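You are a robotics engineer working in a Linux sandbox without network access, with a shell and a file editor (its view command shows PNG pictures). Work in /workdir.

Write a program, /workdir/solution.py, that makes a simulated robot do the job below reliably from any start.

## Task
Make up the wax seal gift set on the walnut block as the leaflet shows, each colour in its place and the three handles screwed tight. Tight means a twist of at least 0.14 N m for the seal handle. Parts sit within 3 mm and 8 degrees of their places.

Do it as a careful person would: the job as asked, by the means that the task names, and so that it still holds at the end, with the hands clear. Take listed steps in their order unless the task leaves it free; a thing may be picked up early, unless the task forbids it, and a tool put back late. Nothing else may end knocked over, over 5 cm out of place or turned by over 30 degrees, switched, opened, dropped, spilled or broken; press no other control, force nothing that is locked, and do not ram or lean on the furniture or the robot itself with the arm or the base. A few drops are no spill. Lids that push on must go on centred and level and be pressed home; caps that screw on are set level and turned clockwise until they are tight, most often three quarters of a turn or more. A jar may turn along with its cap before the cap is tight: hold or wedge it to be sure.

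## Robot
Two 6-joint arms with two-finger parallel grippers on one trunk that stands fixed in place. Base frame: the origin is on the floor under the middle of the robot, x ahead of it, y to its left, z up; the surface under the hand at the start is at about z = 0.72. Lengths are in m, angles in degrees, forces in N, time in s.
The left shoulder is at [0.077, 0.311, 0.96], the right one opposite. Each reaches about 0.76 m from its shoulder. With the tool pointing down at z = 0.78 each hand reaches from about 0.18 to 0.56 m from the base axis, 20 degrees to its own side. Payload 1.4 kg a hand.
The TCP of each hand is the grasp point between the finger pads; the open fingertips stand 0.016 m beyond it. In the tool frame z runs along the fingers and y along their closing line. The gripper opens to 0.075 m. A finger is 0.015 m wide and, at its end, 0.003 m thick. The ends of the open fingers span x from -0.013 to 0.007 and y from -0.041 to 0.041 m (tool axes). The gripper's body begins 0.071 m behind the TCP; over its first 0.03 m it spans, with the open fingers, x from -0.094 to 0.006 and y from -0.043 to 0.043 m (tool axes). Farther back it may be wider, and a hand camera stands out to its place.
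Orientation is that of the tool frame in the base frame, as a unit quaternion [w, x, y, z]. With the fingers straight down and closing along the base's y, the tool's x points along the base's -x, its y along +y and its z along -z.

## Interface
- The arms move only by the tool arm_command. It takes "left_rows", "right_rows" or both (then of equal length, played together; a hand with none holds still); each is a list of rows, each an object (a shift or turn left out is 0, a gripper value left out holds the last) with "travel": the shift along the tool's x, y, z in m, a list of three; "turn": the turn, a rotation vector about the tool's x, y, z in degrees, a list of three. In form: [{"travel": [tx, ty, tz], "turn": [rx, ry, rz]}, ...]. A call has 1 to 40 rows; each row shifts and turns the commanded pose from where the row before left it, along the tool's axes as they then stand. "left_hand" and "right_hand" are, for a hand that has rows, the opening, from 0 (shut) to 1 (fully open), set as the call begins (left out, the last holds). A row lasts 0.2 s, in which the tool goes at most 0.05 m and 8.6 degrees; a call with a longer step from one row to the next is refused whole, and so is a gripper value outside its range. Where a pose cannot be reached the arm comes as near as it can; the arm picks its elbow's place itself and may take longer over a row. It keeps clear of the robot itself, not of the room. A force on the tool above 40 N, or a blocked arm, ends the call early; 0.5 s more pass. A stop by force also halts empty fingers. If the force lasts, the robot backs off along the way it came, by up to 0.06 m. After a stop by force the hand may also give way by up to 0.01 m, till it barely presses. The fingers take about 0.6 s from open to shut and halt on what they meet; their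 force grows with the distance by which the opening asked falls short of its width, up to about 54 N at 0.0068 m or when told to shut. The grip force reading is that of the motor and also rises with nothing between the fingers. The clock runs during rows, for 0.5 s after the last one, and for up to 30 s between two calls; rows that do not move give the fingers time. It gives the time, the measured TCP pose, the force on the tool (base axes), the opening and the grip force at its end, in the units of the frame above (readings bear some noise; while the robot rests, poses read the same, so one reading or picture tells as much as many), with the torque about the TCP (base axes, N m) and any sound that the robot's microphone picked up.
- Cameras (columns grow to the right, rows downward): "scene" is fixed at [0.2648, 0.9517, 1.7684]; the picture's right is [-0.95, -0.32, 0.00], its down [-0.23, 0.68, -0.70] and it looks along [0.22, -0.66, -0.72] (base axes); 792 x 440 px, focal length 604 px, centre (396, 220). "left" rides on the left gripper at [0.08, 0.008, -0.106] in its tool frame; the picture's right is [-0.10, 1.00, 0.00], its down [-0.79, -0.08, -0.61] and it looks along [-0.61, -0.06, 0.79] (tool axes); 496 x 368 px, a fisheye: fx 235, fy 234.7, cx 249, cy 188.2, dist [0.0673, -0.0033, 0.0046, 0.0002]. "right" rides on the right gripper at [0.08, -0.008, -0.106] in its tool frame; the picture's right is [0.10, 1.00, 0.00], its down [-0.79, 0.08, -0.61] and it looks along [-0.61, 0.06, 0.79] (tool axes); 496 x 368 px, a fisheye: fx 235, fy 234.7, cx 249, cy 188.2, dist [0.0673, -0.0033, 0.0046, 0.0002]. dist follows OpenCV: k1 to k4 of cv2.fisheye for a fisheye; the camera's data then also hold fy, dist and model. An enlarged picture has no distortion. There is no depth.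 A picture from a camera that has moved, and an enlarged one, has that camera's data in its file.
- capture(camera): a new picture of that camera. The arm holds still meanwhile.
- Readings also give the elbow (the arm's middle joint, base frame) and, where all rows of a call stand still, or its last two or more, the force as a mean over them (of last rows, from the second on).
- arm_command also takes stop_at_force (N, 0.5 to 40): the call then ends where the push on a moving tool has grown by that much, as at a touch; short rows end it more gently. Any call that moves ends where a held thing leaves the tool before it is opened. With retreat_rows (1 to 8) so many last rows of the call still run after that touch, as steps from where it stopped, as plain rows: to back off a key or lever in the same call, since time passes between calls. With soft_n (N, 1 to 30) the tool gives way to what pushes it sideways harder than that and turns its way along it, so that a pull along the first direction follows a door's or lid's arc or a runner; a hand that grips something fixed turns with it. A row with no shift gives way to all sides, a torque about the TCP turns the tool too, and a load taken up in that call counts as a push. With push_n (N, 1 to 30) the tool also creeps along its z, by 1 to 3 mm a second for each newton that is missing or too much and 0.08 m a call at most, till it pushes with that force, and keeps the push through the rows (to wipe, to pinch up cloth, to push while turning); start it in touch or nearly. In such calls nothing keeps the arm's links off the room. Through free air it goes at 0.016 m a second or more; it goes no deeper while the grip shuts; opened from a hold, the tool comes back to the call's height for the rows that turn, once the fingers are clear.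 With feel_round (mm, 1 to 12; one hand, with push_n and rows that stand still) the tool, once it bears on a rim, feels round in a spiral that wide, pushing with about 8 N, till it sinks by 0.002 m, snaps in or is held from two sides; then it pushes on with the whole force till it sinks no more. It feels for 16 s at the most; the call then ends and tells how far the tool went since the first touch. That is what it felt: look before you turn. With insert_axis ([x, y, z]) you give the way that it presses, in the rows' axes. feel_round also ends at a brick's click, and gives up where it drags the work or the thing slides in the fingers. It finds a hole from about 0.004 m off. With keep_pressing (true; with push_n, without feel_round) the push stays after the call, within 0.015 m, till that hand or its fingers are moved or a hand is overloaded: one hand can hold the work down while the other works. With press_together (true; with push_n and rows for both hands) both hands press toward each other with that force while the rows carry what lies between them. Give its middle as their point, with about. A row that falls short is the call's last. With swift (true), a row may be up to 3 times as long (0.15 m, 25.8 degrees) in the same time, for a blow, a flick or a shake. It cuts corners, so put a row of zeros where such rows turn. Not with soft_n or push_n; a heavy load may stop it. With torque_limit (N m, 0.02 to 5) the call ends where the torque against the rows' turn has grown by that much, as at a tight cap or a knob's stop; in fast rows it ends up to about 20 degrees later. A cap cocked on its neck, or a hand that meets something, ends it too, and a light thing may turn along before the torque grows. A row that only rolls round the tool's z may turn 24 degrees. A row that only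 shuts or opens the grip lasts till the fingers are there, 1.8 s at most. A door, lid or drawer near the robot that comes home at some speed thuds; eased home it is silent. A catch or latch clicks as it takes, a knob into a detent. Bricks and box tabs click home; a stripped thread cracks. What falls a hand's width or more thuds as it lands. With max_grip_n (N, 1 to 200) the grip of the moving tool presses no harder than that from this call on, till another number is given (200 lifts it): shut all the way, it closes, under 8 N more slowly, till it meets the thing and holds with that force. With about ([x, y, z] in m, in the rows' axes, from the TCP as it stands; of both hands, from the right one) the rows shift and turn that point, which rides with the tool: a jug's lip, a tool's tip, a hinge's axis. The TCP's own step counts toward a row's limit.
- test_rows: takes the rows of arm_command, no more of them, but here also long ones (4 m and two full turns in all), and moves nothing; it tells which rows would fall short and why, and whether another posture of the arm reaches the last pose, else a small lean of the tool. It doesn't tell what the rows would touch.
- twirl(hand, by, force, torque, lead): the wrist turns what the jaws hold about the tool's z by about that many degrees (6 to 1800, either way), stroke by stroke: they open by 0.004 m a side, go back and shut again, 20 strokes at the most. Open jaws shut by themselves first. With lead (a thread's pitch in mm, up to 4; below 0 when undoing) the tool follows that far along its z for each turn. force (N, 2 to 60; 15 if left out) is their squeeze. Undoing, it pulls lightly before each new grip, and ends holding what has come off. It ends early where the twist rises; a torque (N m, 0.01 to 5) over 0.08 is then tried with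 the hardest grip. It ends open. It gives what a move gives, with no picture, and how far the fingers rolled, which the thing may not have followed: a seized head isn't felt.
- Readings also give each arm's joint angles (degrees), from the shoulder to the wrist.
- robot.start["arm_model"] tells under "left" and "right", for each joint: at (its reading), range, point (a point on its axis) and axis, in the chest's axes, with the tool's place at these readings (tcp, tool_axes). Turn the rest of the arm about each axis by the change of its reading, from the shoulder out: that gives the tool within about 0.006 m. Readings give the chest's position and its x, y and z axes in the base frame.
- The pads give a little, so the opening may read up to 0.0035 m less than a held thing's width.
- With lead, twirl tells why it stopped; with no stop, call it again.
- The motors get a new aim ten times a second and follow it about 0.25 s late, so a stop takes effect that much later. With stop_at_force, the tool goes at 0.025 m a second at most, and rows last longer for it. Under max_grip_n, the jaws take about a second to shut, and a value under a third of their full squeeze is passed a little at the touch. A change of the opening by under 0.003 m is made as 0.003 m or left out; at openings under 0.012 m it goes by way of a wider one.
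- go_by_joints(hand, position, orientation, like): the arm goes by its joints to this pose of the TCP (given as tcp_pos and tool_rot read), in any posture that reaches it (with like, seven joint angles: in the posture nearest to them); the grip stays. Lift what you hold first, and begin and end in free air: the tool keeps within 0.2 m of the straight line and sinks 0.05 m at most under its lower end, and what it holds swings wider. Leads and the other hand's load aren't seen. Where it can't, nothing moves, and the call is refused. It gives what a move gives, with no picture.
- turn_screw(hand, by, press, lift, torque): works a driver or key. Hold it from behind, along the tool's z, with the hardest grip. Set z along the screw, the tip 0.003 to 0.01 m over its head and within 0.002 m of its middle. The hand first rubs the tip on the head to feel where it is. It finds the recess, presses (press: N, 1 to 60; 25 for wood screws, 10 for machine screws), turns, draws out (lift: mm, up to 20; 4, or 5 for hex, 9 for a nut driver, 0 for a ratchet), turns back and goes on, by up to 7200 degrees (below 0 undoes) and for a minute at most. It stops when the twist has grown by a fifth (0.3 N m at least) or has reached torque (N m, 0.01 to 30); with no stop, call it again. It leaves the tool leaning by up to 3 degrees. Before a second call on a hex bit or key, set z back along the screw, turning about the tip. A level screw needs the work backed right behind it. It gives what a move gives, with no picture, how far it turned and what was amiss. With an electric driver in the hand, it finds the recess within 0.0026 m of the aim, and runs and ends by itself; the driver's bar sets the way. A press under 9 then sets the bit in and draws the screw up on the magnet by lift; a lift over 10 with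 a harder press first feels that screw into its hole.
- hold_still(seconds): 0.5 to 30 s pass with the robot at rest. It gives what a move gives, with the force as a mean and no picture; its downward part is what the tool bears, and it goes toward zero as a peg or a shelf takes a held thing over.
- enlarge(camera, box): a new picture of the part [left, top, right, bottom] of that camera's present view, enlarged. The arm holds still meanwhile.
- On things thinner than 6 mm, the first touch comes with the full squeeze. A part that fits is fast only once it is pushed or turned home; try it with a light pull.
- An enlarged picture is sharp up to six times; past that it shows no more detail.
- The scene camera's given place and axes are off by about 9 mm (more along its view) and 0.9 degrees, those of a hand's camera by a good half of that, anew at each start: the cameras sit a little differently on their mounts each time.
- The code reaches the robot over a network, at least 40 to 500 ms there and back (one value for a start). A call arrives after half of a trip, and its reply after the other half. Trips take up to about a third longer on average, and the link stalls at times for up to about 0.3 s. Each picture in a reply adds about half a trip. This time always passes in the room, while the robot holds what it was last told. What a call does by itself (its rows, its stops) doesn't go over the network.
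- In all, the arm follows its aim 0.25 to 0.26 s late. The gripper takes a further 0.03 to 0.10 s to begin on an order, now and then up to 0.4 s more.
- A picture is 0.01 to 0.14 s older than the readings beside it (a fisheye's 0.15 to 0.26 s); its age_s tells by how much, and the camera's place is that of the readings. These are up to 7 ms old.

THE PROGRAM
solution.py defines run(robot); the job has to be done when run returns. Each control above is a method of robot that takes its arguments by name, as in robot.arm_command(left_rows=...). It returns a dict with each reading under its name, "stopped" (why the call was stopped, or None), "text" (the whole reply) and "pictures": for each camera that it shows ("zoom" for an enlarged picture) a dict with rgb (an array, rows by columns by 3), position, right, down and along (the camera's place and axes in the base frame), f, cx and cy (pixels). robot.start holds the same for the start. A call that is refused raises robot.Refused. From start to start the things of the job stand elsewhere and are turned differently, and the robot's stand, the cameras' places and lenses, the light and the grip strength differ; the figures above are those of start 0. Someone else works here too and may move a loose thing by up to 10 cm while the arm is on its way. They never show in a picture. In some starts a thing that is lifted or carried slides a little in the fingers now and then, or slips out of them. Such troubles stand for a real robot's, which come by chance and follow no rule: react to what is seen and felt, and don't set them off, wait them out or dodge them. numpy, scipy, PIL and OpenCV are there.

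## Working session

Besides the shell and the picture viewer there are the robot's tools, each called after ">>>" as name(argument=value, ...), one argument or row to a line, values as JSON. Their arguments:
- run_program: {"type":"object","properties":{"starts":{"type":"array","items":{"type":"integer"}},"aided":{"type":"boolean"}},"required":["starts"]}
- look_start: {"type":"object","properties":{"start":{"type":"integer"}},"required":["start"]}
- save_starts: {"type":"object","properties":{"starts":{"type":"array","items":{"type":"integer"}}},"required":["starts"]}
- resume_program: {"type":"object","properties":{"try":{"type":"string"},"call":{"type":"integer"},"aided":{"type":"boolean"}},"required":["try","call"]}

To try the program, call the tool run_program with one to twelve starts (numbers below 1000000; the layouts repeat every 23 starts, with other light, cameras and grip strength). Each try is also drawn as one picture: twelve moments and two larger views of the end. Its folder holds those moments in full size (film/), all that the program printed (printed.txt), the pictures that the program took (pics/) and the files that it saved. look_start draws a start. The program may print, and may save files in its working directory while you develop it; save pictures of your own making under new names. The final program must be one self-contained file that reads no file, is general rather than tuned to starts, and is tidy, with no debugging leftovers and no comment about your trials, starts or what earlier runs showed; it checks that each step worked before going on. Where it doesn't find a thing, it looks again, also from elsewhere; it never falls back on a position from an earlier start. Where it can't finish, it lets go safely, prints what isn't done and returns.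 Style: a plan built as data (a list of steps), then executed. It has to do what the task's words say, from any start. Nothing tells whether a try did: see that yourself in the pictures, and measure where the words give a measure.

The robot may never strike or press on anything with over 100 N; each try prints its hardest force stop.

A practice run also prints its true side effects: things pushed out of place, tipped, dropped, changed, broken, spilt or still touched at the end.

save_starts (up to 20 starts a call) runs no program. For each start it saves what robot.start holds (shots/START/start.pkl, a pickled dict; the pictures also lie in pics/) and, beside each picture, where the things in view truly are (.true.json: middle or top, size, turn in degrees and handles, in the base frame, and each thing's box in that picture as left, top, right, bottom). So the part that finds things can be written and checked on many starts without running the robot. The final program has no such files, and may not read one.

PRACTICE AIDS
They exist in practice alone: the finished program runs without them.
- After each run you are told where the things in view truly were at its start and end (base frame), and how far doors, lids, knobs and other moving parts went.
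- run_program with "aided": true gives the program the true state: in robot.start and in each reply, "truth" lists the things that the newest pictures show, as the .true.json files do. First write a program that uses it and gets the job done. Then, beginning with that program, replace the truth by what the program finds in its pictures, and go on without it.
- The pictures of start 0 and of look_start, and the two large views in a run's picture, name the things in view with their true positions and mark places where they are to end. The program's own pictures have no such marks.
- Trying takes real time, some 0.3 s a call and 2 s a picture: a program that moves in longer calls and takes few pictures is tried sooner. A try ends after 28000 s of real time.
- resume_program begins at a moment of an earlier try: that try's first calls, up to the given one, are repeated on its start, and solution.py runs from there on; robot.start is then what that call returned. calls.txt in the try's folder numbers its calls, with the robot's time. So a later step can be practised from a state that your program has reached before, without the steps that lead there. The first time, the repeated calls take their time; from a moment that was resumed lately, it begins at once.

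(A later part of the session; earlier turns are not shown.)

```bash
cd /workdir/dev; cat geo.py vis.py
```

```text
from collections import namedtuple
from contextlib import suppress
from dataclasses import dataclass
from functools import cache, cached_property
from itertools import product

import cv2
import numpy as np
from scipy.interpolate import interp1d
from scipy.spatial import ConvexHull
from scipy.spatial.transform import Rotation

# ---------------------------------------------------------------- geometry

MM = 0.001
X, Y, Z = np.eye(3)


def unit(v):
    v = np.asarray(v, float)
    return v / np.maximum(np.linalg.norm(v, axis=-1, keepdims=True), 1e-12)


def length(v):
    return np.linalg.norm(v, axis=-1)


def shift(p):
    T = np.eye(4)
    T[:3, 3] = p
    return T


def frame(R, p=(0, 0, 0)):
    T = shift(p)
    T[:3, :3] = R
    return T


def turn(vector, about=(0, 0, 0)):
    """Rotation by a vector in degrees about a point."""
    R = cv2.Rodrigues(np.radians(np.asarray(vector, float)))[0]
    return frame(R, about - R @ about)


def turn_of(T):
    return Rotation.from_matrix(T[:3, :3]).as_rotvec(degrees=True)


def inv(T):
    return np.linalg.inv(T)


def apply(T, points):
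    return np.asarray(points) @ T[:3, :3].T + T[:3, 3]


def angle(a, b):
    return np.degrees(np.arccos(np.clip(unit(a) @ unit(b), -1, 1)))


def bearing(v):
    return np.degrees(np.arctan2(v[1], v[0]))


def swing(a, b):
    """Rotation vector of the shortest turn from direction a to direction b."""
    return unit(np.cross(a, b) + 1e-9 * X) * angle(a, b)


def offset(A, B):
    """What takes pose A to pose B: a rotation vector and a shift, in the axes that both are given in."""
    return turn_of(B @ inv(A)), B[:3, 3] - A[:3, 3]


def nudged(T, rotation, travel):
    """Poses turned about their own origins and shifted."""
    moved = turn(rotation) @ T
    moved[..., :3, 3] = T[..., :3, 3] + travel
    return moved


def alike(T, other, mm, degrees):
    """Which poses are near another one."""
    trace = (T[..., :3, :3] * other[:3, :3]).sum((-1, -2))
    return (length(T[..., :3, 3] - other[:3, 3]) < mm * MM) & (trace > 1 + 2 * np.cos(np.radians(degrees)))


def polygon(sides, inner, phase=0.0):
    a = np.radians(phase + (np.arange(sides) + 0.5) * 360 / sides)
    return inner / np.cos(np.pi / sides) * np.stack([np.cos(a), np.sin(a)], 1)


def rectangle(x, y):
    return np.array([[x, y], [-x, y], [-x, -y], [x, -y]]) / 2


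def ring(outline, z):
    return np.c_[outline, np.full(len(outline), z)]


def spread(A, B, gap):
    """Points about a gap apart on the segments A-B, and the segment of each."""
    count = np.maximum(1, np.round(length(B - A) / gap)).astype(int)
    index = np.repeat(np.arange(len(A)), count)
    part = (np.arange(count.sum()) - np.repeat(np.cumsum(count) - count, count) + 0.5) / count[index]
    return A[index] + (B - A)[index] * part[:, None], index


class Solid:
    """A convex body, whose square edges may be rounded."""

    def __init__(self, corners, rounding=0.0):
        hull, self.rounding = ConvexHull(corners), rounding
        self.corners = hull.points[hull.vertices]
        self.planes = hull.equations[np.unique(hull.equations.round(5) + 0.0, axis=0, return_index=True)[1]]
        face = np.repeat(np.arange(len(hull.simplices)), 3)
        k = np.tile(np.arange(3), len(hull.simplices))
        other = hull.neighbors[face, k]
        bend = (hull.equations[face, :3] * hull.equations[other, :3]).sum(1)
        keep = (face < other) & (bend < 0.9999)
        self.ends = [hull.points[hull.simplices[face, (k + i) % 3]][keep] for i in (1, 2)]
        self.sides = hull.equations[face[keep]], hull.equations[other[keep]]
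        self.sharp = bend[keep] < 0.6
        self.middle = self.corners.mean(0)
        self.radius = length(self.corners - self.middle).max()

    def distance(self, points):
        return (points @ self.planes[:, :3].T + self.planes[:, 3]).max(-1)

    def entry(self, eye, points):
        """How far from the eye to each point the line of sight enters the body (inf where it misses)."""
        start = self.planes @ np.r_[eye, 1]
        slope = (points - eye) @ self.planes[:, :3].T + 1e-12
        t = -start / slope
        enter, leave = np.where(slope < 0, t, 0).max(1), np.where(slope > 0, t, np.inf).min(1)
        return np.where(enter < leave, enter, np.inf)

    def edges(self, eye, gap):
        """Points on the edges that face the eye, their directions, and which of them lie on the outline."""
        first, second = (side @ np.r_[eye, 1] > 0 for side in self.sides)
        keep = (first != second) | (first & self.sharp)
        A, B = (end[keep] for end in self.ends)
        points, i = spread(A, B, gap * np.clip(length(B - A) / (30 * MM), 1, 3))
        along = unit(B - A)[i]
        along *= np.sign((np.cross(points - eye, along) * (self.middle - points)).sum(1))[:, None]
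        inward, outline = unit(np.cross(points - eye, along)), (first != second)[keep][i]
        cut = sum(abs((side[keep][i, :3] * inward).sum(1)) for side in self.sides) - 1
        return points + inward * (self.rounding * outline * cut)[:, None], along, outline


def prism(outline, low, high, rounding=0.0):
    return Solid(np.r_[ring(outline, low), ring(outline, high)] * MM, rounding * MM)


def lathe(*profile, sides=28):
    return Solid(np.concatenate([ring(polygon(sides, r), z) for z, r in profile]) * MM)


def box(low, high, rounding=0.0):
    return Solid(np.array(np.meshgrid(*zip(low, high))).reshape(3, -1).T * MM, rounding * MM)


class Shape:
    """A rigid thing made of convex bodies."""

    def __init__(self, *solids):
        self.solids = solids
        self.corners = np.concatenate([s.corners for s in solids])
        self.middle = np.r_[self.corners[:, :2].mean(0), (self.corners[:, 2].min() + self.corners[:, 2].max()) / 2]
        self.radius = length(self.corners - self.middle).max()

    @cached_property
    def surface(self):
        """Points a few millimetres apart all over the thing."""
        points = [self.corners]
        for solid in self.solids:
            steps = [np.linspace(a, b, int((b - a) / (3.5 * MM)) + 2) for a, b in zip(solid.corners.min(0), solid.corners.max(0))]
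            grid = np.array(list(product(*steps)))
            depth = grid @ solid.planes[:, :3].T + solid.planes[:, 3]
            onto = grid - solid.planes[depth.argmax(1), :3] * depth.max(1, keepdims=True)
            points.append(onto[(abs(depth.max(1)) < 2 * MM) & (solid.distance(onto) < 0.2 * MM)])
        return np.concatenate(points)

    def distance(self, points):
        return np.min([s.distance(points) for s in self.solids], 0)

    def entry(self, eye, points):
        return np.min([s.entry(eye, points) for s in self.solids], 0)

    def edges(self, eye, gap):
        """Visible edge points; along an outline the thing lies to the right in the picture."""
        found = []
        for solid in self.solids:
            points, along, outline = solid.edges(eye, gap)
            beside = points - 0.2 * MM * unit(np.cross(points - eye, along))
            entry = np.min([np.full(len(points), np.inf)]
                           + [s.entry(eye, beside) for s in self.solids if s is not solid], 0)
            keep = (entry > 1.005) & (np.isinf(entry) | (entry > 1.02) | ~outline)
            found.append((points[keep], along[keep], (outline & np.isinf(entry))[keep]))
        return [np.concatenate(x) for x in zip(*found)]


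def concealed(eye, points, things):
    """Which points lie behind one of the things, which are shapes at poses."""
    hidden = np.zeros(len(points), bool)
    for shape, T in things:
        back = inv(T)
        hidden |= shape.entry(apply(back, eye), apply(back, points)) < 0.99
    return hidden


# ---------------------------------------------------------------- pictures

GAMMA = 1.5
TONES = np.float32([[0.3, 2, 0], [0.5, -2, 1.5], [0.2, 0, -1.5]]) / GAMMA

# Where each colour lies in the plane of red over green and green over blue.
PALETTE = {
    "plain": [(0, 0.05), (0.3, 0.4), (0.55, 0.55), (0.62, 0.65), (0.65, 0.3), (1.0, 0.35), (-0.1, 0.15)],
    "red": [(2.1, 0.05), (1.65, 0.05), (1.7, 0.35)],
    "green": [(-1.1, 0.5), (-0.85, 0.45), (-0.58, 0.3), (-0.45, 0.62), (-0.1, 0.65)],
    "blue": [(-0.6, -0.72), (-0.35, -0.45), (-0.05, -0.48)],
    "purple": [(0.9, -0.85), (0.65, -0.6), (0.95, -0.58)],
    "teal": [(-1.25, 0), (-0.8, 0)],
    "pink": [(1.05, -0.17), (0.8, -0.1)],
    "gold": [(0.5, 1.55), (0.5, 1.1), (0.2, 0.95), (0.8, 1.3), (1.05, 1.9)],
}


@cache
def nearness(colour, faded):
    """A table over the colour plane: 1 where this colour is the nearest by far, 0 where another is.

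    A faded colour, as glare leaves it, has only to be told from the plain ones."""
    grid = np.dstack(np.meshgrid(*[np.arange(-2.5, 2.5, 0.05)] * 2))
    own, others = PALETTE[colour], [spot for name in PALETTE if name != colour for spot in PALETTE[name]]
    if faded:
        own, others = np.r_[own, np.array(own[:2]) * 0.5, np.array(own[:1]) * 0.3], PALETTE["plain"] + PALETTE["gold"]
    own, others = (length(grid[:, :, None] - np.array(spots)).min(2) for spots in (own, others))
    return np.clip(0.5 + 2 * (others - own), 0, 1).astype(np.float32)


def sample(image, pixels):
    grid = pixels.astype(np.float32).reshape(len(pixels), -1, 2)
    values = cv2.remap(image, grid, None, cv2.INTER_LINEAR, borderMode=cv2.BORDER_REPLICATE)
    return values.reshape(pixels.shape[:-1] + image.shape[2:])


class View:
    """An enlarged picture. tone holds log brightness, red over green and green over blue."""

    def __init__(self, picture, pose):
        self.rgb, self.pose = picture["rgb"], pose
        self.f, self.centre = picture["f"], np.array([picture["cx"], picture["cy"]]) - 0.5
        self.light = cv2.GaussianBlur((self.rgb.astype(np.float32) + 15) ** GAMMA, (0, 0), 0.8)
        self.tone = np.log(self.light) @ TONES
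        self.outline = cache(self.outline)

    @property
    def eye(self):
        return self.pose[:3, 3]

    def likeness(self, colour, faded=False):
        bright = self.tone[..., 0]
        if colour == "pale":
            return np.clip(2 * (bright - np.percentile(bright, 25) - 0.15), 0, 1)
        if colour == "cork":
            return np.clip(3 * (self.tone[..., 1] + self.tone[..., 2] - 0.45), 0, 1)
        if colour == "white":
            tint = length(self.tone[..., 1:] - np.float32([0.1, 0.15]))
            return np.clip(5 * (bright - np.median(bright) - 0.15), 0, 1) * np.clip(2.7 - 9 * tint, 0, 1)
        like = sample(nearness(colour, faded and colour != "gold"), (self.tone[..., 1:] + 2.5) / 0.05)
        glare = (self.rgb[..., 1] > 225) * (self.tone[..., 1] < 0.15) * np.clip(0.5 + 2 * self.tone[..., 2], 0, 1)
        return np.maximum(like, glare) if colour == "gold" else like

    def outline(self, colour):
        """What lies inside the outline of a part of this colour, brass included; a tea light's cup has none of its own."""
        return None if colour == "white" else np.maximum(self.likeness(colour, faded=True), self.likeness("gold"))

    def pixels(self, points):
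        local = (points - self.eye) @ self.pose[:3, :3]
        return local[..., :2] / np.maximum(local[..., 2:], 1e-3) * self.f + self.centre

    def rays(self, pixels):
        flat = (np.asarray(pixels, float) - self.centre) / self.f
        return unit(np.concatenate([flat, np.ones_like(flat[..., :1])], -1) @ self.pose[:3, :3].T)

    def on_level(self, pixels, z):
        rays = self.rays(pixels)
        return self.eye + rays * (z - self.eye[2]) / np.minimum(rays[..., 2:], -1e-3)

    def shows(self, pixels, border=3):
        return ((pixels > border) & (pixels < np.array(self.rgb.shape[1::-1]) - 1 - border)).all(-1)

    def hidden(self, points, things):
        return concealed(self.eye, points, things)


def edge_marks(view, shape, T, likeness, blockers, span):
    """Looks across every visible edge of a shape for steps in the picture.

    It gives points on the edges, how their pixels go across as they move, and the places and weights of the steps."""
    gap = max(0.6 * MM, 5 * length(T[:3, 3] - view.eye) / view.f)
    points, along, outline = shape.edges(apply(inv(T), view.eye), gap)
    points, along = apply(T, points), along @ T[:3, :3].T
    pixels = view.pixels(points)
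    keep = view.shows(pixels)
    keep[keep] = ~view.hidden(points[keep], blockers)
    if keep.sum() < 12:
        return None
    points, along, outline, pixels = points[keep], along[keep], outline[keep], pixels[keep]
    tangent = unit(view.pixels(points + 1e-4 * along) - pixels)
    normal = tangent[:, ::-1] * [-1, 1]
    steps = np.arange(-np.ceil(span) - 4, np.ceil(span) + 5)
    line = pixels[:, None] + steps[:, None] * normal[:, None]
    light = np.mean([sample(view.light, line + k * tangent[:, None]) for k in (-2, 0, 2)], 0)
    change = length((light[:, 2:] - light[:, :-2]) / cv2.blur(light, (11, 1))[:, 1:-1] @ TONES)
    before, peak, after = change[:, 2:-4], change[:, 3:-3], change[:, 4:-2]
    place = steps[4:-4] + 0.5 * np.clip((before - after) / np.minimum(before - 2 * peak + after, -1e-6), -1, 1)
    weight = (peak >= before) * (peak > after) * peak ** 2 / (peak ** 2 + 0.07 ** 2) * (peak > 0.025)
    if likeness is not None:
        like = sample(likeness, line)
        inside, outside = like[:, 7:-1], like[:, 1:-7]
        weight = weight * np.where(outline[:, None], np.clip(0.2 + 0.3 * inside + inside - outside, 0.03, 1), 0.7)
    local = (points - view.eye) @ view.pose[:3, :3]
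    pull = np.c_[normal, -(normal * local[:, :2]).sum(1) / local[:, 2]] * view.f / local[:, 2:]
    return points, pull @ view.pose[:3, :3].T, place, weight


def met(place, weight):
    return (weight * np.exp(-0.5 * (place / 1.2) ** 2)).max(1)


def fit(view, shape, T, turns, shifts, blockers, likeness=None, span=12.0, expected=None, pivot=None):
    """Moves a shape till its edges lie on the picture's, and tells what share of them do.

    turns (degrees, about the pivot) and shifts (mm) tell how far it is likely to be from the expected pose:
    one number, one for each axis, or three directions as columns."""
    pivot = shift(shape.middle if pivot is None else pivot)
    expected = (T if expected is None else expected) @ pivot
    turns, shifts = (np.array(v) if np.ndim(v) == 2 else np.eye(3) * v for v in (turns, shifts))
    widths = [span * 0.6 ** i for i in range(12) if span * 0.6 ** i > 1.2] + [1.0, 0.8]
    for width in widths:
        marks = edge_marks(view, shape, T, likeness, blockers, 2.5 * width)
        if marks is None:
            return T, 0.0
        points, pull, place, weight = marks
        J = np.c_[np.cross(points - (T @ pivot)[:3, 3], pull) @ np.radians(turns), pull @ shifts * MM]
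        rotation, travel = offset(T @ pivot, expected)
        home = np.r_[inv(turns) @ rotation, inv(shifts) @ travel / MM]
        step = np.zeros(6)
        for _ in range(4):
            near = weight * np.exp(-0.5 * ((place - (J @ step)[:, None]) / width) ** 2)
            total = near.sum(1) + 1e-9
            trust = total / (total + 0.15) / (2.0 * width) ** 2
            target = (near * place).sum(1) / total
            step = np.linalg.solve(J.T @ (J * trust[:, None]) + np.eye(6), J.T @ (trust * target) + home)
        T = nudged(T @ pivot, turns @ step[:3], shifts @ step[3:] * MM) @ inv(pivot)
    return T, float(met(place - (J @ step)[:, None], weight).mean())
```

```bash
cd /workdir/dev; cat things.py plan.py
```

```text
# ---------------------------------------------------------------- the kit
# Sizes are in mm. Places are given in the block's frame: from the middle of its top, x from the lettering to
# the far edge, z up.

TABLE, POCKET_DEPTH = -28 * MM, 6.8 * MM
POCKETS = {
    "slot 1": ((0, 105), lambda e: rectangle(91.7 + 2 * e, 14.2 + 2 * e)),
    "slot 2": ((0, 75), lambda e: rectangle(91.7 + 2 * e, 14.2 + 2 * e)),
    "slot 3": ((0, 45), lambda e: rectangle(91.7 + 2 * e, 14.2 + 2 * e)),
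    "slot 4": ((0, 15), lambda e: rectangle(91.7 + 2 * e, 14.2 + 2 * e)),
    "round pocket": ((-36, -98), lambda e: polygon(16, 19.8 + e)),
    "triangular pocket": ((-32, -40), lambda e: polygon(3, 10.5 + e, 180)),
    "hexagonal pocket": ((36, -100), lambda e: polygon(6, 14 + e)),
    "square pocket": ((36, -40), lambda e: polygon(4, 12.5 + e)),
}
BOARD, PEG_STRIP = box((-120, -370, -28), (120, 370, -19), 1), box((20, -355, -19), (70, -175, -13), 0.6)
FRAME, BLOCK = box((-89.8, -144.8, -19), (89.8, 144.8, -10.3)), box((-75, -130, -10), (75, 130, 0))
PEGS = [prism(polygon(8, 3) + (45, y), -13, -4) for y in (-200, -265, -330)]


class Fixture(Shape):
    """The block in its frame on the board. Of the pockets, the rims show and a part of the pale floors.

    These floors count as its outlines; without pockets, the cork board's own outline does."""

    def __init__(self, pockets):
        super().__init__(BOARD, PEG_STRIP, FRAME, BLOCK, *PEGS)
        self.feet = [ring(rectangle(151.5, 261.5), -10.3) * MM, ring(rectangle(178, 287.5), -19) * MM]
        self.rings = [[ring(outline(e) + middle, z) * MM for e, z in ((0, -6.6), (0, -1), (0.75, 0))]
                      for middle, outline in pockets]

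    def edges(self, eye, gap):
        def sides(loop):
            return unit(np.roll(loop, -1, 0) - loop)

        def depth_inside(points, loop):
            seen = eye + (points - eye) * (loop[0, 2] - eye[2]) / (points[:, 2:] - eye[2])
            return ((seen[:, None] - loop) * np.cross(Z, sides(loop))).sum(-1).min(1)

        points, along, outline = super().edges(eye, gap)
        found = [(points, along, outline & (not self.rings))]
        for loop in self.feet:
            points, i = spread(loop, np.roll(loop, -1, 0), 3 * gap)
            keep = RAISED.entry(eye, points) > 0.99
            found.append((points[keep], sides(loop)[i][keep], np.zeros(keep.sum(), bool)))
        for loops in self.rings:
            for loop in loops:
                points, i = spread(loop, np.roll(loop, -1, 0), gap)
                inside = [depth_inside(points, other) for other in loops if other is not loop]
                pale = np.min(inside, 0) > 0
                keep = pale | ((loop is loops[2]) & (inside[0] < -3 * MM))
                found.append((points[keep], -sides(loop)[i][keep], pale[keep]))
        return [np.concatenate(x) for x in zip(*found)]


class Relief:
    """The heights of what is on the table, on a grid of millimetres."""
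    HALF = np.array([420, 640])

    def __init__(self, things=(), heights=None):
        self.heights = np.full(2 * self.HALF, TABLE, np.float32) if heights is None else heights.copy()
        for shape, T in things:
            for solid in shape.solids:
                corners = self.cells(apply(T, solid.corners))
                i, j = np.mgrid[tuple(slice(c.min(), c.max() + 1) for c in corners)]
                planes = solid.planes @ inv(T)
                side = (np.dstack([i, j]) - self.HALF) * MM @ planes[:, :2].T + planes[:, 3]
                level = -side / np.where(abs(planes[:, 2]) < 1e-6, 1e-6, planes[:, 2])
                top, bottom = level[..., planes[:, 2] > -1e-6].min(-1), level[..., planes[:, 2] <= -1e-6].max(-1)
                self.heights[i, j] = np.maximum(self.heights[i, j], np.where(top > bottom, top, TABLE))

    def cells(self, points):
        return tuple(np.clip(np.rint(points[..., k] / MM).astype(int) + n, 0, 2 * n - 1) for k, n in enumerate(self.HALF))

    def pocketed(self):
        heights = self.heights.copy()
        for middle, outline in POCKETS.values():
            cv2.fillConvexPoly(heights, np.int32(np.rint(outline(0) + middle + self.HALF))[:, ::-1], -POCKET_DEPTH)
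        return Relief(heights=heights)

    def widened(self, mm):
        return Relief(heights=(cv2.dilate if mm > 0 else cv2.erode)(self.heights, np.ones((2 * abs(mm) + 1,) * 2)))

    def gap(self, points):
        return points[..., 2] - self.heights[self.cells(points)]

    def landings(self, points, direction, ahead):
        """The distances ahead at which points that go in a direction touch down."""
        down = self.gap(points + ahead[:, None, None] * direction).min(1) <= 0
        return ahead[1:][down[1:] & ~down[:-1]]


FIXTURE, BARE, RAISED, HERE = Fixture(POCKETS.values()), Fixture([]), Shape(BOARD, FRAME, BLOCK), np.eye(4)
FLOORS = Shape(*[prism(outline(-1) + middle, -4, -3) for middle, outline in POCKETS.values()])
GROUND = Relief([(FIXTURE, HERE)])
SURFACE = GROUND.pocketed()
FOOTING = SURFACE.widened(-4)


def tilted(tilt, headings):
    return [(turn(Z * heading) @ turn(Y * tilt))[:3, 2] for heading in headings]


def spins(count, axis=Z, about=(0, 0, 0)):
    return np.array([turn(axis * 360 * i / count, about) for i in range(count)])


# Where a part may be pinched. The place is a frame on the part with the pads closing along y and the tool coming
# down z, leaning by one of the angles. The fingertips go this deep below it; None puts the pads' middle on it.
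# A part that yields rolls into line with pads that meet it askew.
Pinch = namedtuple("Pinch", "place width gap angles depth yields cost")


class Form:
    """A kind of part. rests and leanings are its directions that point up when it lies level or against something,
    turns are those that leave it as it was, slides those that leave most of its edges in line, and from its tips
    it falls back by itself when it is let go. views tells how ill it is judged, by the sight's angle to the vertical."""
    tips, slides, stable, play = [], [], 1, 2.5 * MM
    views = [0, 25, 66, 81], [1.5, 0, 0, 2.5]

    def lean(self, T):
        return min(angle(T[2, :3], up) for up in self.rests)

    def usual(self, T):
        return np.interp(T[2, :3] @ self.rests[0], [-0.9, -0.1, 1], [0.55, 0.88, 1])

    def as_felt(self, hold, width):
        """The hold that agrees with the width between the fingers."""
        return hold

    def apart(self, A, B):
        """The angle between two poses."""
        traces = (A[:3, :3].T @ B[:3, :3] * self.turns[:, :3, :3]).sum((1, 2))
        return np.degrees(np.arccos(np.clip((traces.max() - 1) / 2, -1, 1)))


class Stick(Form):
    shape = skin = Shape(prism(rectangle(90, 13), 0, 15, rounding=1.4))
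    rests, leanings, yaw_step, guesses = [Z, Y], [unit(Z + Y), unit(Z - Y)], 6, 4
    turns = (spins(2)[:, None] @ spins(2, X, shape.middle)).reshape(-1, 4, 4)
    tips, stable, squeeze = [30 * X, -30 * X], 2, 20
    slides = [shift(11 * MM * X), shift(-11 * MM * X)]
    views = [0, 25, 54, 63, 81], [1.5, 0, 0, 1.5, 3.5]
    pinches = [Pinch(shift([x * MM, 0, 7.5 * MM]) @ turn(X * roll) @ shift(Z * height / 2 * MM), width, 7,
                     range(-45, 61, 15), depth, True, abs(x) / 50 + (7 - depth) / 2)
               for x in (-24, 0, 24) for roll, width, height, depth in
               ((0, 13, 15, 7), (0, 13, 15, 4.5), (90, 15, 13, 6), (90, 15, 13, 3.5))]

    def as_felt(self, hold, width):
        return hold if (abs(hold[1, 1]) > 0.7) == (width < 14 * MM) else turn(X * 90, self.shape.middle) @ hold


class TeaLight(Form):
    shape, skin = Shape(lathe((0, 18.55), (15.8, 18.55))), Shape(lathe((15.3, 18.55), (15.8, 18.55)))
    rests, leanings, yaw_step, guesses = [Z], tilted(22, [0]), 45, 5
    turns, squeeze = spins(36), 10
    pinches = [Pinch(shift(16 * MM * Z), 38, 8, range(-30, 51, 10), 8, False, 0)]


class Die(Form):
    yaw_step, guesses, squeeze, stable, tips = 12, 10, 40, 2, [30 * X, -30 * X, 30 * Y, -30 * Y]

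    def __init__(self, sides, inner, phase=0):
        stud = lathe((16, 3.95), (23.5, 3.95), (25, 2.95), sides=20)
        self.shape = self.skin = Shape(prism(polygon(sides, inner, phase), 0, 16, rounding=0.3), stud)
        headings = np.linspace(0, 360 / sides, 12 // sides, endpoint=False)
        self.rests = [Z] + tilted(90, [phase + 180])
        self.leanings = tilted(21, headings) + tilted(42, headings) + tilted(150, headings[::2])
        self.turns = spins(sides)
        by_stud = [Pinch(shift(25 * MM * Z) @ turn(Z * spin), 7.9, 4.5, range(-60, 101, 10), 8, False, 0)
                   for spin in range(0, 360 // sides, 15)]
        edge = turn(Z * (phase + 180)) @ shift(np.array([inner * (2 if sides == 3 else 1), 0, 8]) * MM) @ turn(Y * 90)
        by_faces = [Pinch(edge @ turn(Z * spin), 16, 6, range(-45, 46, 15), 13 if sides == 3 else 6.5, True, 1)
                    for spin in (90, -90)]
        by_sides = [Pinch(shift(8 * MM * Z) @ turn(X * flip) @ shift(8 * MM * Z) @ turn(Z * (phase + spin)),
                          inner * (3 if sides == 3 else 2), 6, range(-45, 61, 15), 10, False, 2)
                    for flip in (0, 180) for spin in (90, -90)]
        self.pinches = by_stud + by_faces + by_sides


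class Handle(Form):
    shape = Shape(lathe((0, 7.9), (12, 7.9)), lathe((12, 7.9), (16.5, 9.4), (26, 6.9)),
                  lathe((26, 6.9), (50, 13.45), (66, 13.45), (70, 11.3), (75, 5.9)))
    skin = Shape(*shape.solids[1:])
    rests, leanings, yaw_step, guesses = tilted(83, [0]) + [Z], tilted(105, [0]), 10, 5
    turns, tips, squeeze, play = spins(60), [18 * Y, -18 * Y], 40, 4 * MM
    views = [9, 15, 25, 66, 81], [8, 1, 0, 0, 2.5]
    pinches = [Pinch(shift(58 * MM * Z), 27, 11, [*range(-150, -29, 15), *range(15, 151, 9)], None, False, 0)]
    pinches += [Pinch(shift(55 * MM * Z) @ turn(Y * 90) @ turn(Z * spin), 27, 6, range(-45, 46, 9), depth, False, cost)
                for depth, cost in ((6, 3), (1, 4.5), (-2, 7)) for spin in (0, 180)]


Part = namedtuple("Part", "name colour form")
STICK, HANDLE = Stick(), Handle()
PARTS = {part.name: part for part in [
    Part("red stick", "red", STICK), Part("green stick", "green", STICK),
    Part("blue stick", "blue", STICK), Part("purple stick", "purple", STICK),
    Part("tea light", "white", TeaLight()),
    Part("pink handle", "pink", HANDLE), Part("teal handle", "teal", HANDLE), Part("yellow handle", "gold", HANDLE),
    Part("triangular die", "gold", Die(3, 10, 180)), Part("square die", "gold", Die(4, 12)),
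    Part("hexagonal die", "gold", Die(6, 13.5)),
]}


# ---------------------------------------------------------------- planning

MARGINS = (0, 1, 3, 7, 14)
NARROW_GAP = 3 * MM
HOVER = 45 * MM
SET_DOWN, MAKESHIFT, RAKING = 4.0, 3.0, 14.0


def gripper_points():
    """Points on the gripper, their margins' grades, and how far each moves along y with the opening and the grip."""
    rows = []
    for shape, side in ((FINGERS[-1], -0.5), (FINGERS[1], 0.5), (BODY, 0)):
        grade = 1 + (shape.surface[:, 2] < 4 * MM) + (shape.surface[:, 2] < -25 * MM)
        cells = np.round(shape.surface / np.array([0, 3.5, 7, 18])[grade, None] / MM)
        for i in np.unique(np.c_[cells, grade], axis=0, return_index=True)[1]:
            rows += [(*shape.surface[i], grade[i], side, 0)] + [(*shape.surface[i], 1, 0, side)] * int(grade[i] == 1)
    return np.array(rows)


GRIPPER = gripper_points()


class Obstacles:
    """The things on the table, each layer with a wider margin round them."""

    def __init__(self, things):
        self.relief = Relief(things, GROUND.heights)
        self.layers = np.array([self.relief.widened(mm).heights + mm * MM for mm in MARGINS])

    def touches(self, points, layer, allowed=0.0):
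        return (points[..., 2] + allowed < self.layers[(layer, *self.relief.cells(points))]).any(-1)

    def crowding(self, T, opening, width):
        """A cost for tool poses: 0 with ample room, more as the gripper nears things, infinite where it meets them."""
        points = GRIPPER[:, :3] + Y * (np.outer(opening, GRIPPER[:, 4]) + np.outer(width, GRIPPER[:, 5]))[..., None]
        points = points @ T[:, :3, :3].transpose(0, 2, 1) + T[:, None, :3, 3]
        grade = GRIPPER[:, 3].astype(int)
        near_leaflet = (points[..., 0] - 0.4 * (points[..., 2] - TABLE) - 0.15).max(1).clip(0, 0.1)
        yielding = np.outer((opening - width) * T[:, 2, 1], -GRIPPER[:, 4]).clip(0, 5 * MM)
        return np.where(self.touches(points, 0, 0.5 * MM + yielding), np.inf,
                        3 * self.touches(points, grade) + 0.7 * self.touches(points, grade + 1) + 10 * near_leaflet)

    def effort(self, hand, poses, opening, width):
        """A cost for tool poses that also counts how hard they are to reach."""
        T = poses.reshape(-1, 4, 4)
        opening, width = (np.broadcast_to(v, poses.shape[:-2]).ravel() for v in (opening, width))
        cost = np.full(len(T), np.inf)
        open_to = np.flatnonzero((T[:, 2, :3] @ BODY.corners.T).min(1) + T[:, 2, 3] > TABLE)
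        room = np.minimum(hand.room(T[open_to]) - 8 * abs(T[open_to, 2, 1]), hand.room(hovering(T[open_to], HOVER)) + 3)
        open_to, room = open_to[room > 7], room[room > 7]
        cost[open_to] = np.interp(room, [7, 12, 20, 45], [4, 2, 0.6, 0])
        across = -SIDE[hand.name] * apply(inv(hand.base), T[:, :3, 3])[:, 1]
        cost += np.interp(across, [0.05, 0.15, 0.25], [0, 1, 30])
        cost += np.interp(abs(T[:, 2, 1]), [0, 0.25, 0.5, 0.7, 0.8, 0.95], [0, 0.1, 0.9, 2.9, 8, 25])
        for i in np.array_split(open_to, len(open_to) // 500 + 1):
            cost[i] += self.crowding(T[i], opening[i], width[i])
        return cost.reshape(poses.shape[:-2])

    def risk(self, hand, path, opening):
        """A cost for leading the gripper and its load along a path."""
        points = GRIPPER[:, :3] + Y * (opening * GRIPPER[:, 4:5] + hand.width * GRIPPER[:, 5:6])
        if hand.load:
            points = np.r_[points, apply(inv(hand.load.hold), hand.load.part.form.shape.surface)]
        poses = np.array([hand.pose] + [T for A, B in zip([hand.pose] + path, path) for T in between(A, B, 0.01, 3)])
        points = points @ poses[:, :3, :3].transpose(0, 2, 1) + poses[:, None, :3, 3]
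        return (10 * self.touches(points, 2) + self.touches(points, 4, -15 * MM)).sum() + 0.05 * len(poses)

    def risk_at(self, T, opening):
        return self.touches(apply(T, GRIPPER[:, :3] + Y * opening * GRIPPER[:, 4:].sum(1, keepdims=True)), 4, -15 * MM)

    def is_free(self, spot, radius):
        low, high = (self.relief.cells(spot + d) for d in (-radius, radius))
        return self.relief.heights[low[0]:high[0], low[1]:high[1]].max() < TABLE + MM


def hovering(T, height):
    """Tool poses drawn back upward, without moving toward either finger."""
    closing, back = T[..., :3, 1], T.copy()
    back[..., :3, 3] += height * unit(Z - closing * closing[..., 2:])
    return back


def remote(hands, point):
    return min(length(hand.outward(point)) for hand in hands) > 0.64


@cache
def grips(form):
    """The tool's poses on a part: the ways to hold it, and the ways to take it that lead to them."""
    holds, takes, finger = [], [], FINGERS[1].surface
    for pinch in form.pinches:
        for lean in pinch.angles:
            local = tool_pose([0, 0, 0], 0, lean) @ shift(-PADS if pinch.depth is None else np.array([-0.5, 0, -12.5]) * MM)
            if pinch.depth is not None:
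                x, _, z = apply(local, finger).T
                local = shift(-Z * (z[abs(x) < 13 * MM].min() + pinch.depth * MM)) @ local
            width, cost = pinch.width * MM, pinch.cost + (pinch.depth is not None) * ((lean - 15) / 75) ** 2
            ways = [(0, pinch.gap * MM, 0), (0, NARROW_GAP, 0.8)]
            ways += [(skew, NARROW_GAP + abs(skew) / 8 * MM, abs(skew) / 8) for skew in (-24, -12, 12, 24) if pinch.yields]
            for skew, gap, extra in ways:
                askew = turn(X * skew, -Z * (pinch.depth or 0) * MM / 2)
                takes.append((pinch.place @ askew @ local, width + 2 * gap, cost + extra, len(holds)))
            holds.append((pinch.place @ local, width, cost))
    return [np.array(column) for column in zip(*holds)], [np.array(column) for column in zip(*takes)]


Take = namedtuple("Take", "hand grip hold opening width cost makeshift")
Rake = namedtuple("Rake", "hand grip path opening cost")


class Route:
    """How a part gets to its goal: straight, or by being set down on the table and taken anew."""

    def __init__(self, form, goal, hands, obstacles=None):
        self.form, self.goal, self.hands, self.obstacles = form, goal, hands, obstacles
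        (self.holds, self.widths, self.hold_costs), self.takes = grips(form)

    def placing(self, hand, poses, holds, widths):
        """The cost of each hold on the part at each pose, for each of its turns."""
        tools = self.form.turns[:, None] @ holds
        costs = [self.obstacles.effort(hand, T @ tools, widths + 2 * NARROW_GAP, widths) for T in poses.reshape(-1, 4, 4)]
        return np.reshape(costs, poses.shape[:-2] + tools.shape[:2])

    def arriving(self, hand, holds, widths, height=0):
        """The same at the goal, where it also counts whether the camera has a good view."""
        eyes = (self.goal @ self.form.turns[:, None] @ holds @ hand.mount)[..., :3, 3]
        poor_view = np.interp(angle(eyes - self.goal[:3, 3], Z), *self.form.views)
        return self.placing(hand, shift(height * Z) @ self.goal, holds, widths) + poor_view

    @cached_property
    def stops(self):
        """Poses in which to let go over free spots of the table; the first of each row is where the part settles."""
        form, stops = self.form, []
        for y in (-0.28, -0.14, 0, 0.14, 0.28):
            spots = [apply(self.hands[0].base, [x, y + aside, 0]) for x in (0.36, 0.32, 0.28) for aside in (0, 0.04, -0.04)]
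            spot = next((s for s in spots if self.obstacles.is_free(s, form.shape.radius + 0.025)), None)
            for up, yaw in product(form.rests[:form.stable] if spot is not None else [], range(0, 360, 20)):
                T = attitude(form, up, yaw, spot)
                if all(form.apart(T, row[0]) > 5 or length(T[:2, 3] - row[0][:2, 3]) > 0.1 for row in stops[-36:]):
                    row = [T @ turn(tip * (up is form.rests[0]), form.shape.middle) for tip in [0 * X] + form.tips]
                    stops.append([shift(Z * (TABLE + (3 if i else 0.5) * MM - apply(P, form.shape.corners)[:, 2].min())) @ P
                                  for i, P in enumerate(row)])
        return np.array(stops).reshape(-1, 1 + len(form.tips), 4, 4)

    def letting_go(self, hand, holds, widths):
        tipped = (np.arange(self.stops.shape[1]) > 0)[:, None, None]
        return self.placing(hand, self.stops, holds, widths) + tipped + SET_DOWN

    @cached_property
    def direct(self):
        return {hand: np.where(self.hold_costs < MAKESHIFT, self.arriving(hand, self.holds, self.widths).min(0), np.inf)
                for hand in self.hands}

    @cached_property
    def onward(self):
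        """The cost that remains from each hold, and from each stop."""
        letting = {hand: self.letting_go(hand, self.holds, self.widths).min(2) for hand in self.hands}
        from_hold = dict(self.direct)
        for _ in range(3):
            from_stop = np.min([(letting[hand][:, 0] - SET_DOWN + self.hold_costs + from_hold[hand]).min(1)
                                for hand in self.hands], 0)
            for hand in self.hands:
                by_stop = (letting[hand].min(1) + from_stop[:, None]).min(0, initial=np.inf)
                from_hold[hand] = np.minimum(self.direct[hand], by_stop)
        return from_hold, from_stop

    def take(self, T, surcharge):
        """The best way to take the part where it lies, or to rake it first. surcharge adds to the cost of a hand's poses."""
        poses, openings, costs, hold = self.takes
        on_part = self.form.turns[:, None] @ poses
        taking = {hand: self.obstacles.effort(hand, T @ on_part, openings, self.widths[hold]) + costs
                  + surcharge(hand, T @ on_part) for hand in self.hands}

        def best(remaining):
            hand = min(self.hands, key=lambda h: (taking[h] + remaining[h][hold]).min())
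            total = taking[hand] + remaining[hand][hold]
            k, i = np.unravel_index(total.argmin(), total.shape)
            return total[k, i], Take(hand, on_part[k, i], self.form.turns[k] @ self.holds[hold[i]], openings[i],
                                     self.widths[hold[i]], taking[hand][k, i], self.hold_costs[hold[i]] >= MAKESHIFT)

        total, take = best(self.direct)
        if total > SET_DOWN + 1.5:
            total, take = best(self.onward[0])
        take = take if total < np.inf else take._replace(cost=np.inf)
        if total == np.inf or remote(self.hands, apply(T, self.form.shape.middle)):
            return min(take, self.rake(T), key=lambda way: way.cost)
        return take

    def rake(self, T):
        """The best way to lay shut fingers flat over the crest of a far part and roll it nearer."""
        surface, relief = apply(T, self.form.shape.surface), Relief([(self.form.shape, T)])
        crest = surface[surface[:, 2] > surface[:, 2].max() - 2 * MM].mean(0)
        overlaps, fingers, rakes = np.arange(-4, 27, 3) * MM, np.r_[FINGERS[-1].surface, FINGERS[1].surface], []
        for hand, aside, lean, roll in product(self.hands, range(-12, 13, 4), (56, 62, 68, 72), (-90, 90)):
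            out = hand.outward(crest)
            flat = tool_pose(crest, bearing(out) + aside, lean) @ turn(Z * roll) @ shift(-16 * MM * Z)
            poses = np.array([shift(unit(out) * overlap) @ flat for overlap in overlaps])
            poses[:, 2, 3] -= [relief.gap(apply(P, fingers)).min() + 8 * MM for P in poses]
            blocked = self.obstacles.touches(surface - unit(out) * (overlaps - overlaps[0])[:, None, None], 4, (MARGINS[4] + 3) * MM)
            costs = RAKING + np.interp(hand.room(poses), [2.5, 15], [1.5, 0], left=np.inf) - overlaps / (6 * MM) + 6 * blocked
            costs += self.obstacles.crowding(poses, *np.zeros((2, len(poses)))) / 2 + abs(unit(out) @ T[:3, 2])
            k = 2 + costs[2:].argmin()
            path = [inv(T) @ shift(unit(out) * (overlaps[i] - overlaps[k])) @ poses[i] for i in range(k, -1, -1)]
            rakes.append(Rake(hand, path[0], path, 0, costs[k]))
        return min(rakes, key=lambda r: r.cost)

    def put(self, hand, hold, width, makeshift):
        """Where to bring the part as it is held: a pose or None, and whether that is the goal, which a makeshift hold rules out."""
        holds, widths = hold[None], np.array([width])
        at_goal = self.arriving(hand, holds, widths, 3 * MM)[:, 0] + (np.inf if makeshift else 0)
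        best = at_goal.min(), self.goal @ self.form.turns[at_goal.argmin()], True
        if best[0] > SET_DOWN + 1 and len(self.stops):
            total = self.letting_go(hand, holds, widths)[..., 0] + self.onward[1].clip(0, 50)[:, None, None]
            stop, tip, k = np.unravel_index(total.argmin(), total.shape)
            best = min(best, (total.min(), self.stops[stop, tip] @ self.form.turns[k], False), key=lambda b: b[0])
        return best[1] if best[0] < np.inf else None, best[2]
```

```bash
cd /workdir/runs; for s in 14 21; do echo == $s; cat 032_start$s/printed.txt; ls 032_start$s; ls 032_start$s/pics | wc -l; grep -n "" 032_start$s/calls.txt | tail -3; done; head -30 032_start14/calls.txt; cat ../dev/tr.py; cat ../dev/mo.py; cat ../dev/mont.py
```

```text
== 14
Setback on the way to the yellow handle tight on the triangular die: the yellow handle has slipped
Setback on the way to the yellow handle tight on the triangular die: the yellow handle does not show on its die
calls.txt
film
film.png
pics
printed.txt
solution.py
410
1105:1105 2065.6 s arm_command
1106:1106 2066.5 s arm_command
1107:1107 2067.4 s arm_command
== 21
Setback on the way to the green stick in slot 2: the fingers have missed the green stick
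Setback on the way to the yellow handle tight on the triangular die: the yellow handle does not show on its die
calls.txt
film
film.png
pics
printed.txt
solution.py
352
990:990 2005.5 s enlarge
991:991 2011.5 s arm_command
992:992 2012.5 s arm_command
1 1.4 s arm_command
2 2.3 s arm_command
3 5.8 s arm_command
4 6.7 s arm_command
5 6.9 s enlarge
6 11.6 s arm_command
7 12.4 s arm_command
8 13.3 s arm_command
9 13.5 s enlarge
10 18.9 s arm_command
11 19.8 s arm_command
12 20.0 s enlarge
13 26.5 s arm_command
14 27.4 s arm_command
15 28.3 s arm_command
16 28.4 s enlarge
17 33.3 s arm_command
18 34.2 s arm_command
19 34.4 s enlarge
20 41.2 s arm_command
21 42.0 s arm_command
22 42.2 s enlarge
23 47.1 s arm_command
24 48.0 s arm_command
25 48.2 s enlarge
26 53.8 s arm_command
27 54.7 s arm_command
28 54.8 s enlarge
29 59.6 s arm_command
30 60.5 s arm_command


# ---- development tracing
import pickle, time, base64, traceback
np.set_printoptions(precision=1, suppress=True, linewidth=250)
_T = dict(calls=0, t=0, truth=None, views=[], marks=[], f=open("trace.txt", "w", buffering=1), t0=time.process_time())
def note(*a): print("%3d %4.0f" % (_T["calls"], _T["t"]), *a, file=_T["f"])
def _p(T): return "%s r%s" % (T[:3, 3] * 1000, turn_of(T))
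class Recorder:
    def __init__(s, robot):
        s.robot, s.start, s.Refused = robot, robot.start, robot.Refused
        if RESUME:
            s.start = s.hold_still(seconds=.5)
            s.start["pictures"] = {n: s.capture(camera=n)["pictures"][n] for n in SIDE}
    def __getattr__(s, k):
        def call(**a):
            r = getattr(s.robot, k)(**a); _T["calls"] += 1; _T["t"] = r.get("time_s", _T["t"])
            if "truth" in r: _T["truth"] = [t for t in r["truth"] if "size" in t]
            if k == "arm_command":
                h = "left" if "left_rows" in a else "right"; F = np.array(r[h + "_contact_force"])
                odd = [l for l in r["text"].split("\n") if ":" not in l[:26] or any(w in l.lower() for w in ("sound", "hear", "short", "reach"))]
                odd = [l for l in odd if l.strip() and "joints allow" not in l]
                if r["stopped"] or odd or length(F) > 12: note("  !", h, "F", F, r["stopped"] or "", " | ".join(odd)[:260])
            return r
        return call
def _wrap(cls, name, after=None, before=None):
    f = getattr(cls, name)
    def g(self, *a, **k):
        b = before(self, *a, **k) if before else None
        r = f(self, *a, **k)
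        if after: after(r, b, self, *a, **k)
        return r
    setattr(cls, name, g)
def _view(v, b, h, window):
    v.rec = dict(call=_T["calls"], hand=h.name, window=list(window), pose=v.pose, f=v.f, centre=v.centre, items=[], truth=_T["truth"], reading=h.reading, base=h.base, bias=h.bias, mount=h.mount, width=h.width, joints=h.read("joint angles"), error=h.error, load=h.load and (h.load.part.name, h.load.hold))
    _T["views"].append(v.rec)
_wrap(Hand, "enlarge", _view)
_wrap(Hand, "calibrate", lambda r, b, h: note("calibrate", h.name, r, _p(inv(b) @ h.mount)), lambda h: h.mount)
_localise, _fit = localise, fit
def fit(*a, **k):
    r = _fit(*a, **k); _T["q"] = max(_T.get("q", 0), r[1]); return r
def localise(view, tool, point, placed, blockers):
    _T["q"] = 0; T, shown = _localise(view, tool, point, placed, blockers); r, p = offset(tool, T)
    if _T["q"]: note("   loc q%.2f shown%.2f" % (_T["q"], shown), r, p * 1000)
    view.rec["loc"], view.rec["shown"], view.rec["blockers"], view.rec["point"] = _T["q"], shown, len(blockers), point
    view.rec["placed"] = dict(_T["bench"].placed)
    if shown: view.rec["pose"] = T @ view.rec["mount"]
    return T, shown
_wrap(Bench, "__init__", lambda r, b, s, robot: _T.update(bench=s))
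_orient = orient
def orient(view, tool, *a):
    _T["q"] = 0; r = _orient(view, tool, *a); _T["oriented"] = r and (_T["q"], tool); return r
def _observed(v, b, s, h, *a, **k):
    v.rec["pose"] = v.pose
    if _T.get("oriented"): note("   board q%.2f" % _T["oriented"][0], offset(_T["oriented"][1], h.pose)[0], offset(_T["oriented"][1], h.pose)[1] * 1000)
    _T["oriented"] = None
_wrap(Bench, "observe", _observed)
def _learnt(r, b, h, tool, *a, **k):
    if len(h.anchors) > b[0]: note("   anchor", h.name, len(h.anchors), "innov", b[1][0], b[1][1] * 1000, "bias", h.bias, "base", inv(h.base)[:3, 3] * 1000)
_wrap(Hand, "correct", _learnt, lambda h, tool, *a, **k: (len(h.anchors), offset(h.reckoned(), tool)))
_detect = detect
def detect(view, *a):
    S = _detect(view, *a); view.rec["items"] += [(s.part.name, s.pose, s.score) for s in S]
    note("   see", "; ".join("%s %.2f %s t%.0f" % (s.part.name[:9], s.score, (middle_of(s.part, s.pose) * 1000).round().astype(int), angle(s.pose[:3, 2], Z)) + (" " + _near(s.part, s.pose)) * bool(s.distance < .3 and s.score > .4) for s in S))
    return S
_refit, _astray = refit, astray
def refit(view, part, T, *a, **k):
    r = _refit(view, part, T, *a, **k)
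    view.rec["items"].append((part.name, *r)); d = offset(T @ shift(part.form.shape.middle), r[0] @ shift(part.form.shape.middle))
    note("   fit", part.name, "q%.2f" % r[1], "at", r[0][:3, 3] * 1000, "t%.1f" % angle(r[0][:3, 2], Z), "moved", d[0], d[1] * 1000, _near(part, r[0]))
    return r
def astray(*a):
    r = _T["astray"] = _astray(*a); return r
def _near(part, T):
    if not _T["truth"]: return ""
    B = [t for v in _T["views"] for t in v["truth"] or [] if "walnut" in t["name"]]
    if not B: return ""
    o = np.array(B[0]["centre"]) + [0, 0, .01]; c = middle_of(part, T)
    t = min([t for t in _T["truth"] if part.name.split()[-1] in t["name"]], key=lambda t: length(t["centre"] - o - c), default=None)
    return "" if t is None else "TRUE%s t%s" % (((t["centre"] - o - c) * 1000).round().astype(int), t["tilt"])
def _take(k, b, R, T, sur):
    G = T @ k.grip
    if isinstance(k, Rake): return note(" RAKE", k.hand.name, "cost %.1f n%d lean%.0f room%.0f" % (k.cost, len(k.path), angle(G[:3, 2], -Z), k.hand.room(G)), "at", middle_of(PARTS["pink handle"], T) * 1000)
    note(" take", k.hand.name, "MAKESHIFT" * int(k.makeshift), "cost %.1f w%.0f open%.0f lean%.0f roll%.0f skew%.0f room%.0f" % (k.cost, k.width * 1000, k.opening * 1000, angle(G[:3, 2], -Z), angle(G[:3, 1], Z) - 90, length(offset(k.grip, k.hold)[0]), k.hand.room(G)))
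_wrap(Route, "take", _take)
_wrap(Bench, "draw_near", lambda r, *a: note(" DRAWN"))
_wrap(Route, "put", lambda r, *a, **k: note(" put", r[1], r[0] is not None and _p(r[0])))
_wrap(Hand, "shut", lambda r, b, h, f: note("  shut w%.1f g%s" % (h.width * 1000, h.read("finger_force")), "F", h.read("contact_force")))
_wrap(Bench, "sits", lambda r, b, s, v, h, n, *a: note(" sits", n, r, "%.1f" % (_T.get("astray", 0) * 1000)))
_wrap(Bench, "stroke", lambda r, b, s, n, d: note(" stroke", r[0].name, len(r[1]) * 6, "lean%.0f" % angle(r[1][0][:3, 2], -Z)))
_wrap(Bench, "examine", lambda r, b, s, h, n, d: note("  gap %.1f" % ((s.placed[n][2, 3] - s.placed[d][2, 3] - SCREWED_HOME) * 1000), "err", h.error[1] * 1000, "F", h.read("contact_force"), "M", h.read("wrist_torque")))
def _settled(r, b, h):
    d = length(h.reading[:3, 3] - b[0][:3, 3]) * 1000; _T.setdefault("settles", []).append((_T["calls"] - b[1], d))
    if _T["calls"] - b[1] > 2 or d > 3: note("   settle", h.name, _T["calls"] - b[1], "%.1f" % d, np.array(h.read("joint angles")).round().astype(int))
_wrap(Hand, "settle", _settled, lambda h: (h.reading, _T["calls"]))
_wrap(Hand, "follow", lambda r, b, h, poses, *a, **k: k.get("pressing") and note("  pressed", offset(poses[-1], h.pose)[1] * 1000, offset(poses[-1], h.pose)[0], "F", h.read("contact_force"), "M", h.read("wrist_torque"), "w%.1f" % (h.width * 1000)))
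_wrap(Hand, "follow", lambda r, b, h, poses, *a, **k: h.load and len(poses) == 3 and not k and note("  lag", offset(poses[-1], h.pose)[1] * 1000))
_hc = highest_corner
def highest_corner(*a):
    r = _hc(*a); note("  corner %.1f" % (r * 1000)); return r
import sys
_wrap(Bench, "recover", None, lambda s: note("RECOVER", "" if isinstance(sys.exc_info()[1], Setback) else "CRASH " + traceback.format_exc()))
_init = Setback.__init__
def _said(s, *a):
    note("SETBACK", *a); _init(s, *a); _T["setbacks"] = _T.get("setbacks", 0) + 1
    if _T["setbacks"] > LIMIT: raise _Enough
class _Enough(BaseException): pass
Setback.__init__ = _said
def _state(b):
    return dict(hands=[dict(mount=h.mount, base=h.base, error=h.error, bias=h.bias, doubt=h.doubt, aim=h.aim, anchors=list(h.anchors), parked=h.parked) for h in b.hands], sightings=[(s.part.name, s.pose, s.score, s.distance) for s in b.sightings], placed=dict(b.placed))
_attempt = attempt
def attempt(bench, step, *a, **k):
    i = PLAN.index(step)
    if RESUME:
        S = pickle.loads(base64.b64decode(RESUME))
        if i < S["step"] and not _T.get("resumed"): return True
        if i == S["step"] and not _T.get("resumed"):
            _T["resumed"] = True; _T["calls"] += S["call"]
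            for h, d in zip(bench.hands, S["hands"]): h.__dict__.update(d)
            bench.sightings = [Sighting(PARTS[n], *r) for n, *r in S["sightings"]]; bench.placed = S["placed"]
    if STEPS and i not in STEPS: return True
    note("STEP", i, step.aim, "cpu %.0f" % (time.process_time() - _T["t0"])); _T["marks"].append(dict(_state(bench), step=i, call=_T["calls"]))
    return _attempt(bench, step, *a, **k)
_run = run
def run(robot):
    try: _run(Recorder(robot))
    except _Enough: print("dev limit on setbacks")
    except Exception: note("CRASH", traceback.format_exc()); raise
    finally:
        note("END cpu %.0f rss %d" % (time.process_time() - _T["t0"], __import__("resource").getrusage(0).ru_maxrss / 1024)); pickle.dump(dict(views=_T["views"], marks=_T["marks"], settles=_T.get("settles")), open("log.pkl", "wb"))
"""mo.py RUN start:call ... [cols= w=] raw pictures (o: with overlay)"""
import sys; from ov import *
A=dict(a.split('=') for a in sys.argv[2:] if '=' in a); ims=[]
for a in sys.argv[2:]:
    if '=' in a: continue
    s,c=a.split(':'); o=c.endswith('o'); c=c.rstrip('o')
    if c.startswith('f'):
        f=sorted(glob.glob(rundir(sys.argv[1],s)+'/film/*.png'))[int(c[1:])]; im=Image.open(f).convert('RGB'); c=f.split('/')[-1]
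    else:
        r=views(sys.argv[1],s)[int(c)]; v=getview(sys.argv[1],s,r)
        im=Image.fromarray(overlay(v,[(FIXTURE,HERE,(0,255,255))]*('loc' in r)+[(PARTS[n].form.shape,T,(255,0,255)) for n,T,q in r['items']]) if o else v.rgb)
    ImageDraw.Draw(im).text((3,15),'%s:%s'%(s,c),fill=(255,255,0)); ims.append(np.array(im))
mont(ims,cols=int(A.get('cols',3)),w=int(A['w']) if 'w' in A else None)
import sys
from PIL import Image, ImageDraw
def mont(files,out='/tmp/m.png',cols=3,w=None):
    ims=[Image.open(f).convert('RGB') if isinstance(f,str) else Image.fromarray(f) for f in files]
    if w: ims=[i.resize((w,int(i.height*w/i.width)),Image.LANCZOS) for i in ims]
    W=max(i.width for i in ims); H=max(i.height for i in ims)
    cols=min(cols,len(ims)); rows=(len(ims)+cols-1)//cols
    m=Image.new('RGB',(W*cols,H*rows))
    for k,i in enumerate(ims):
        m.paste(i,((k%cols)*W,(k//cols)*H))
        ImageDraw.Draw(m).text(((k%cols)*W+3,(k//cols)*H+3),files[k].split('/')[-1] if isinstance(files[k],str) else str(k),fill=(255,255,0))
    m.save(out)
if __name__=='__main__':
    import glob
    d=glob.glob(f'/workdir/runs/{int(sys.argv[1]):03d}_*')[0]
    fs=[]
    for a in sys.argv[2].split(','):
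        fs+=sorted(glob.glob(f'{d}/pics/{int(a):03d}_*.png'))
    mont(fs,cols=int(sys.argv[3]) if len(sys.argv)>3 else 3,w=int(sys.argv[4]) if len(sys.argv)>4 else None,out=sys.argv[5] if len(sys.argv)>5 else '/tmp/m.png')
```

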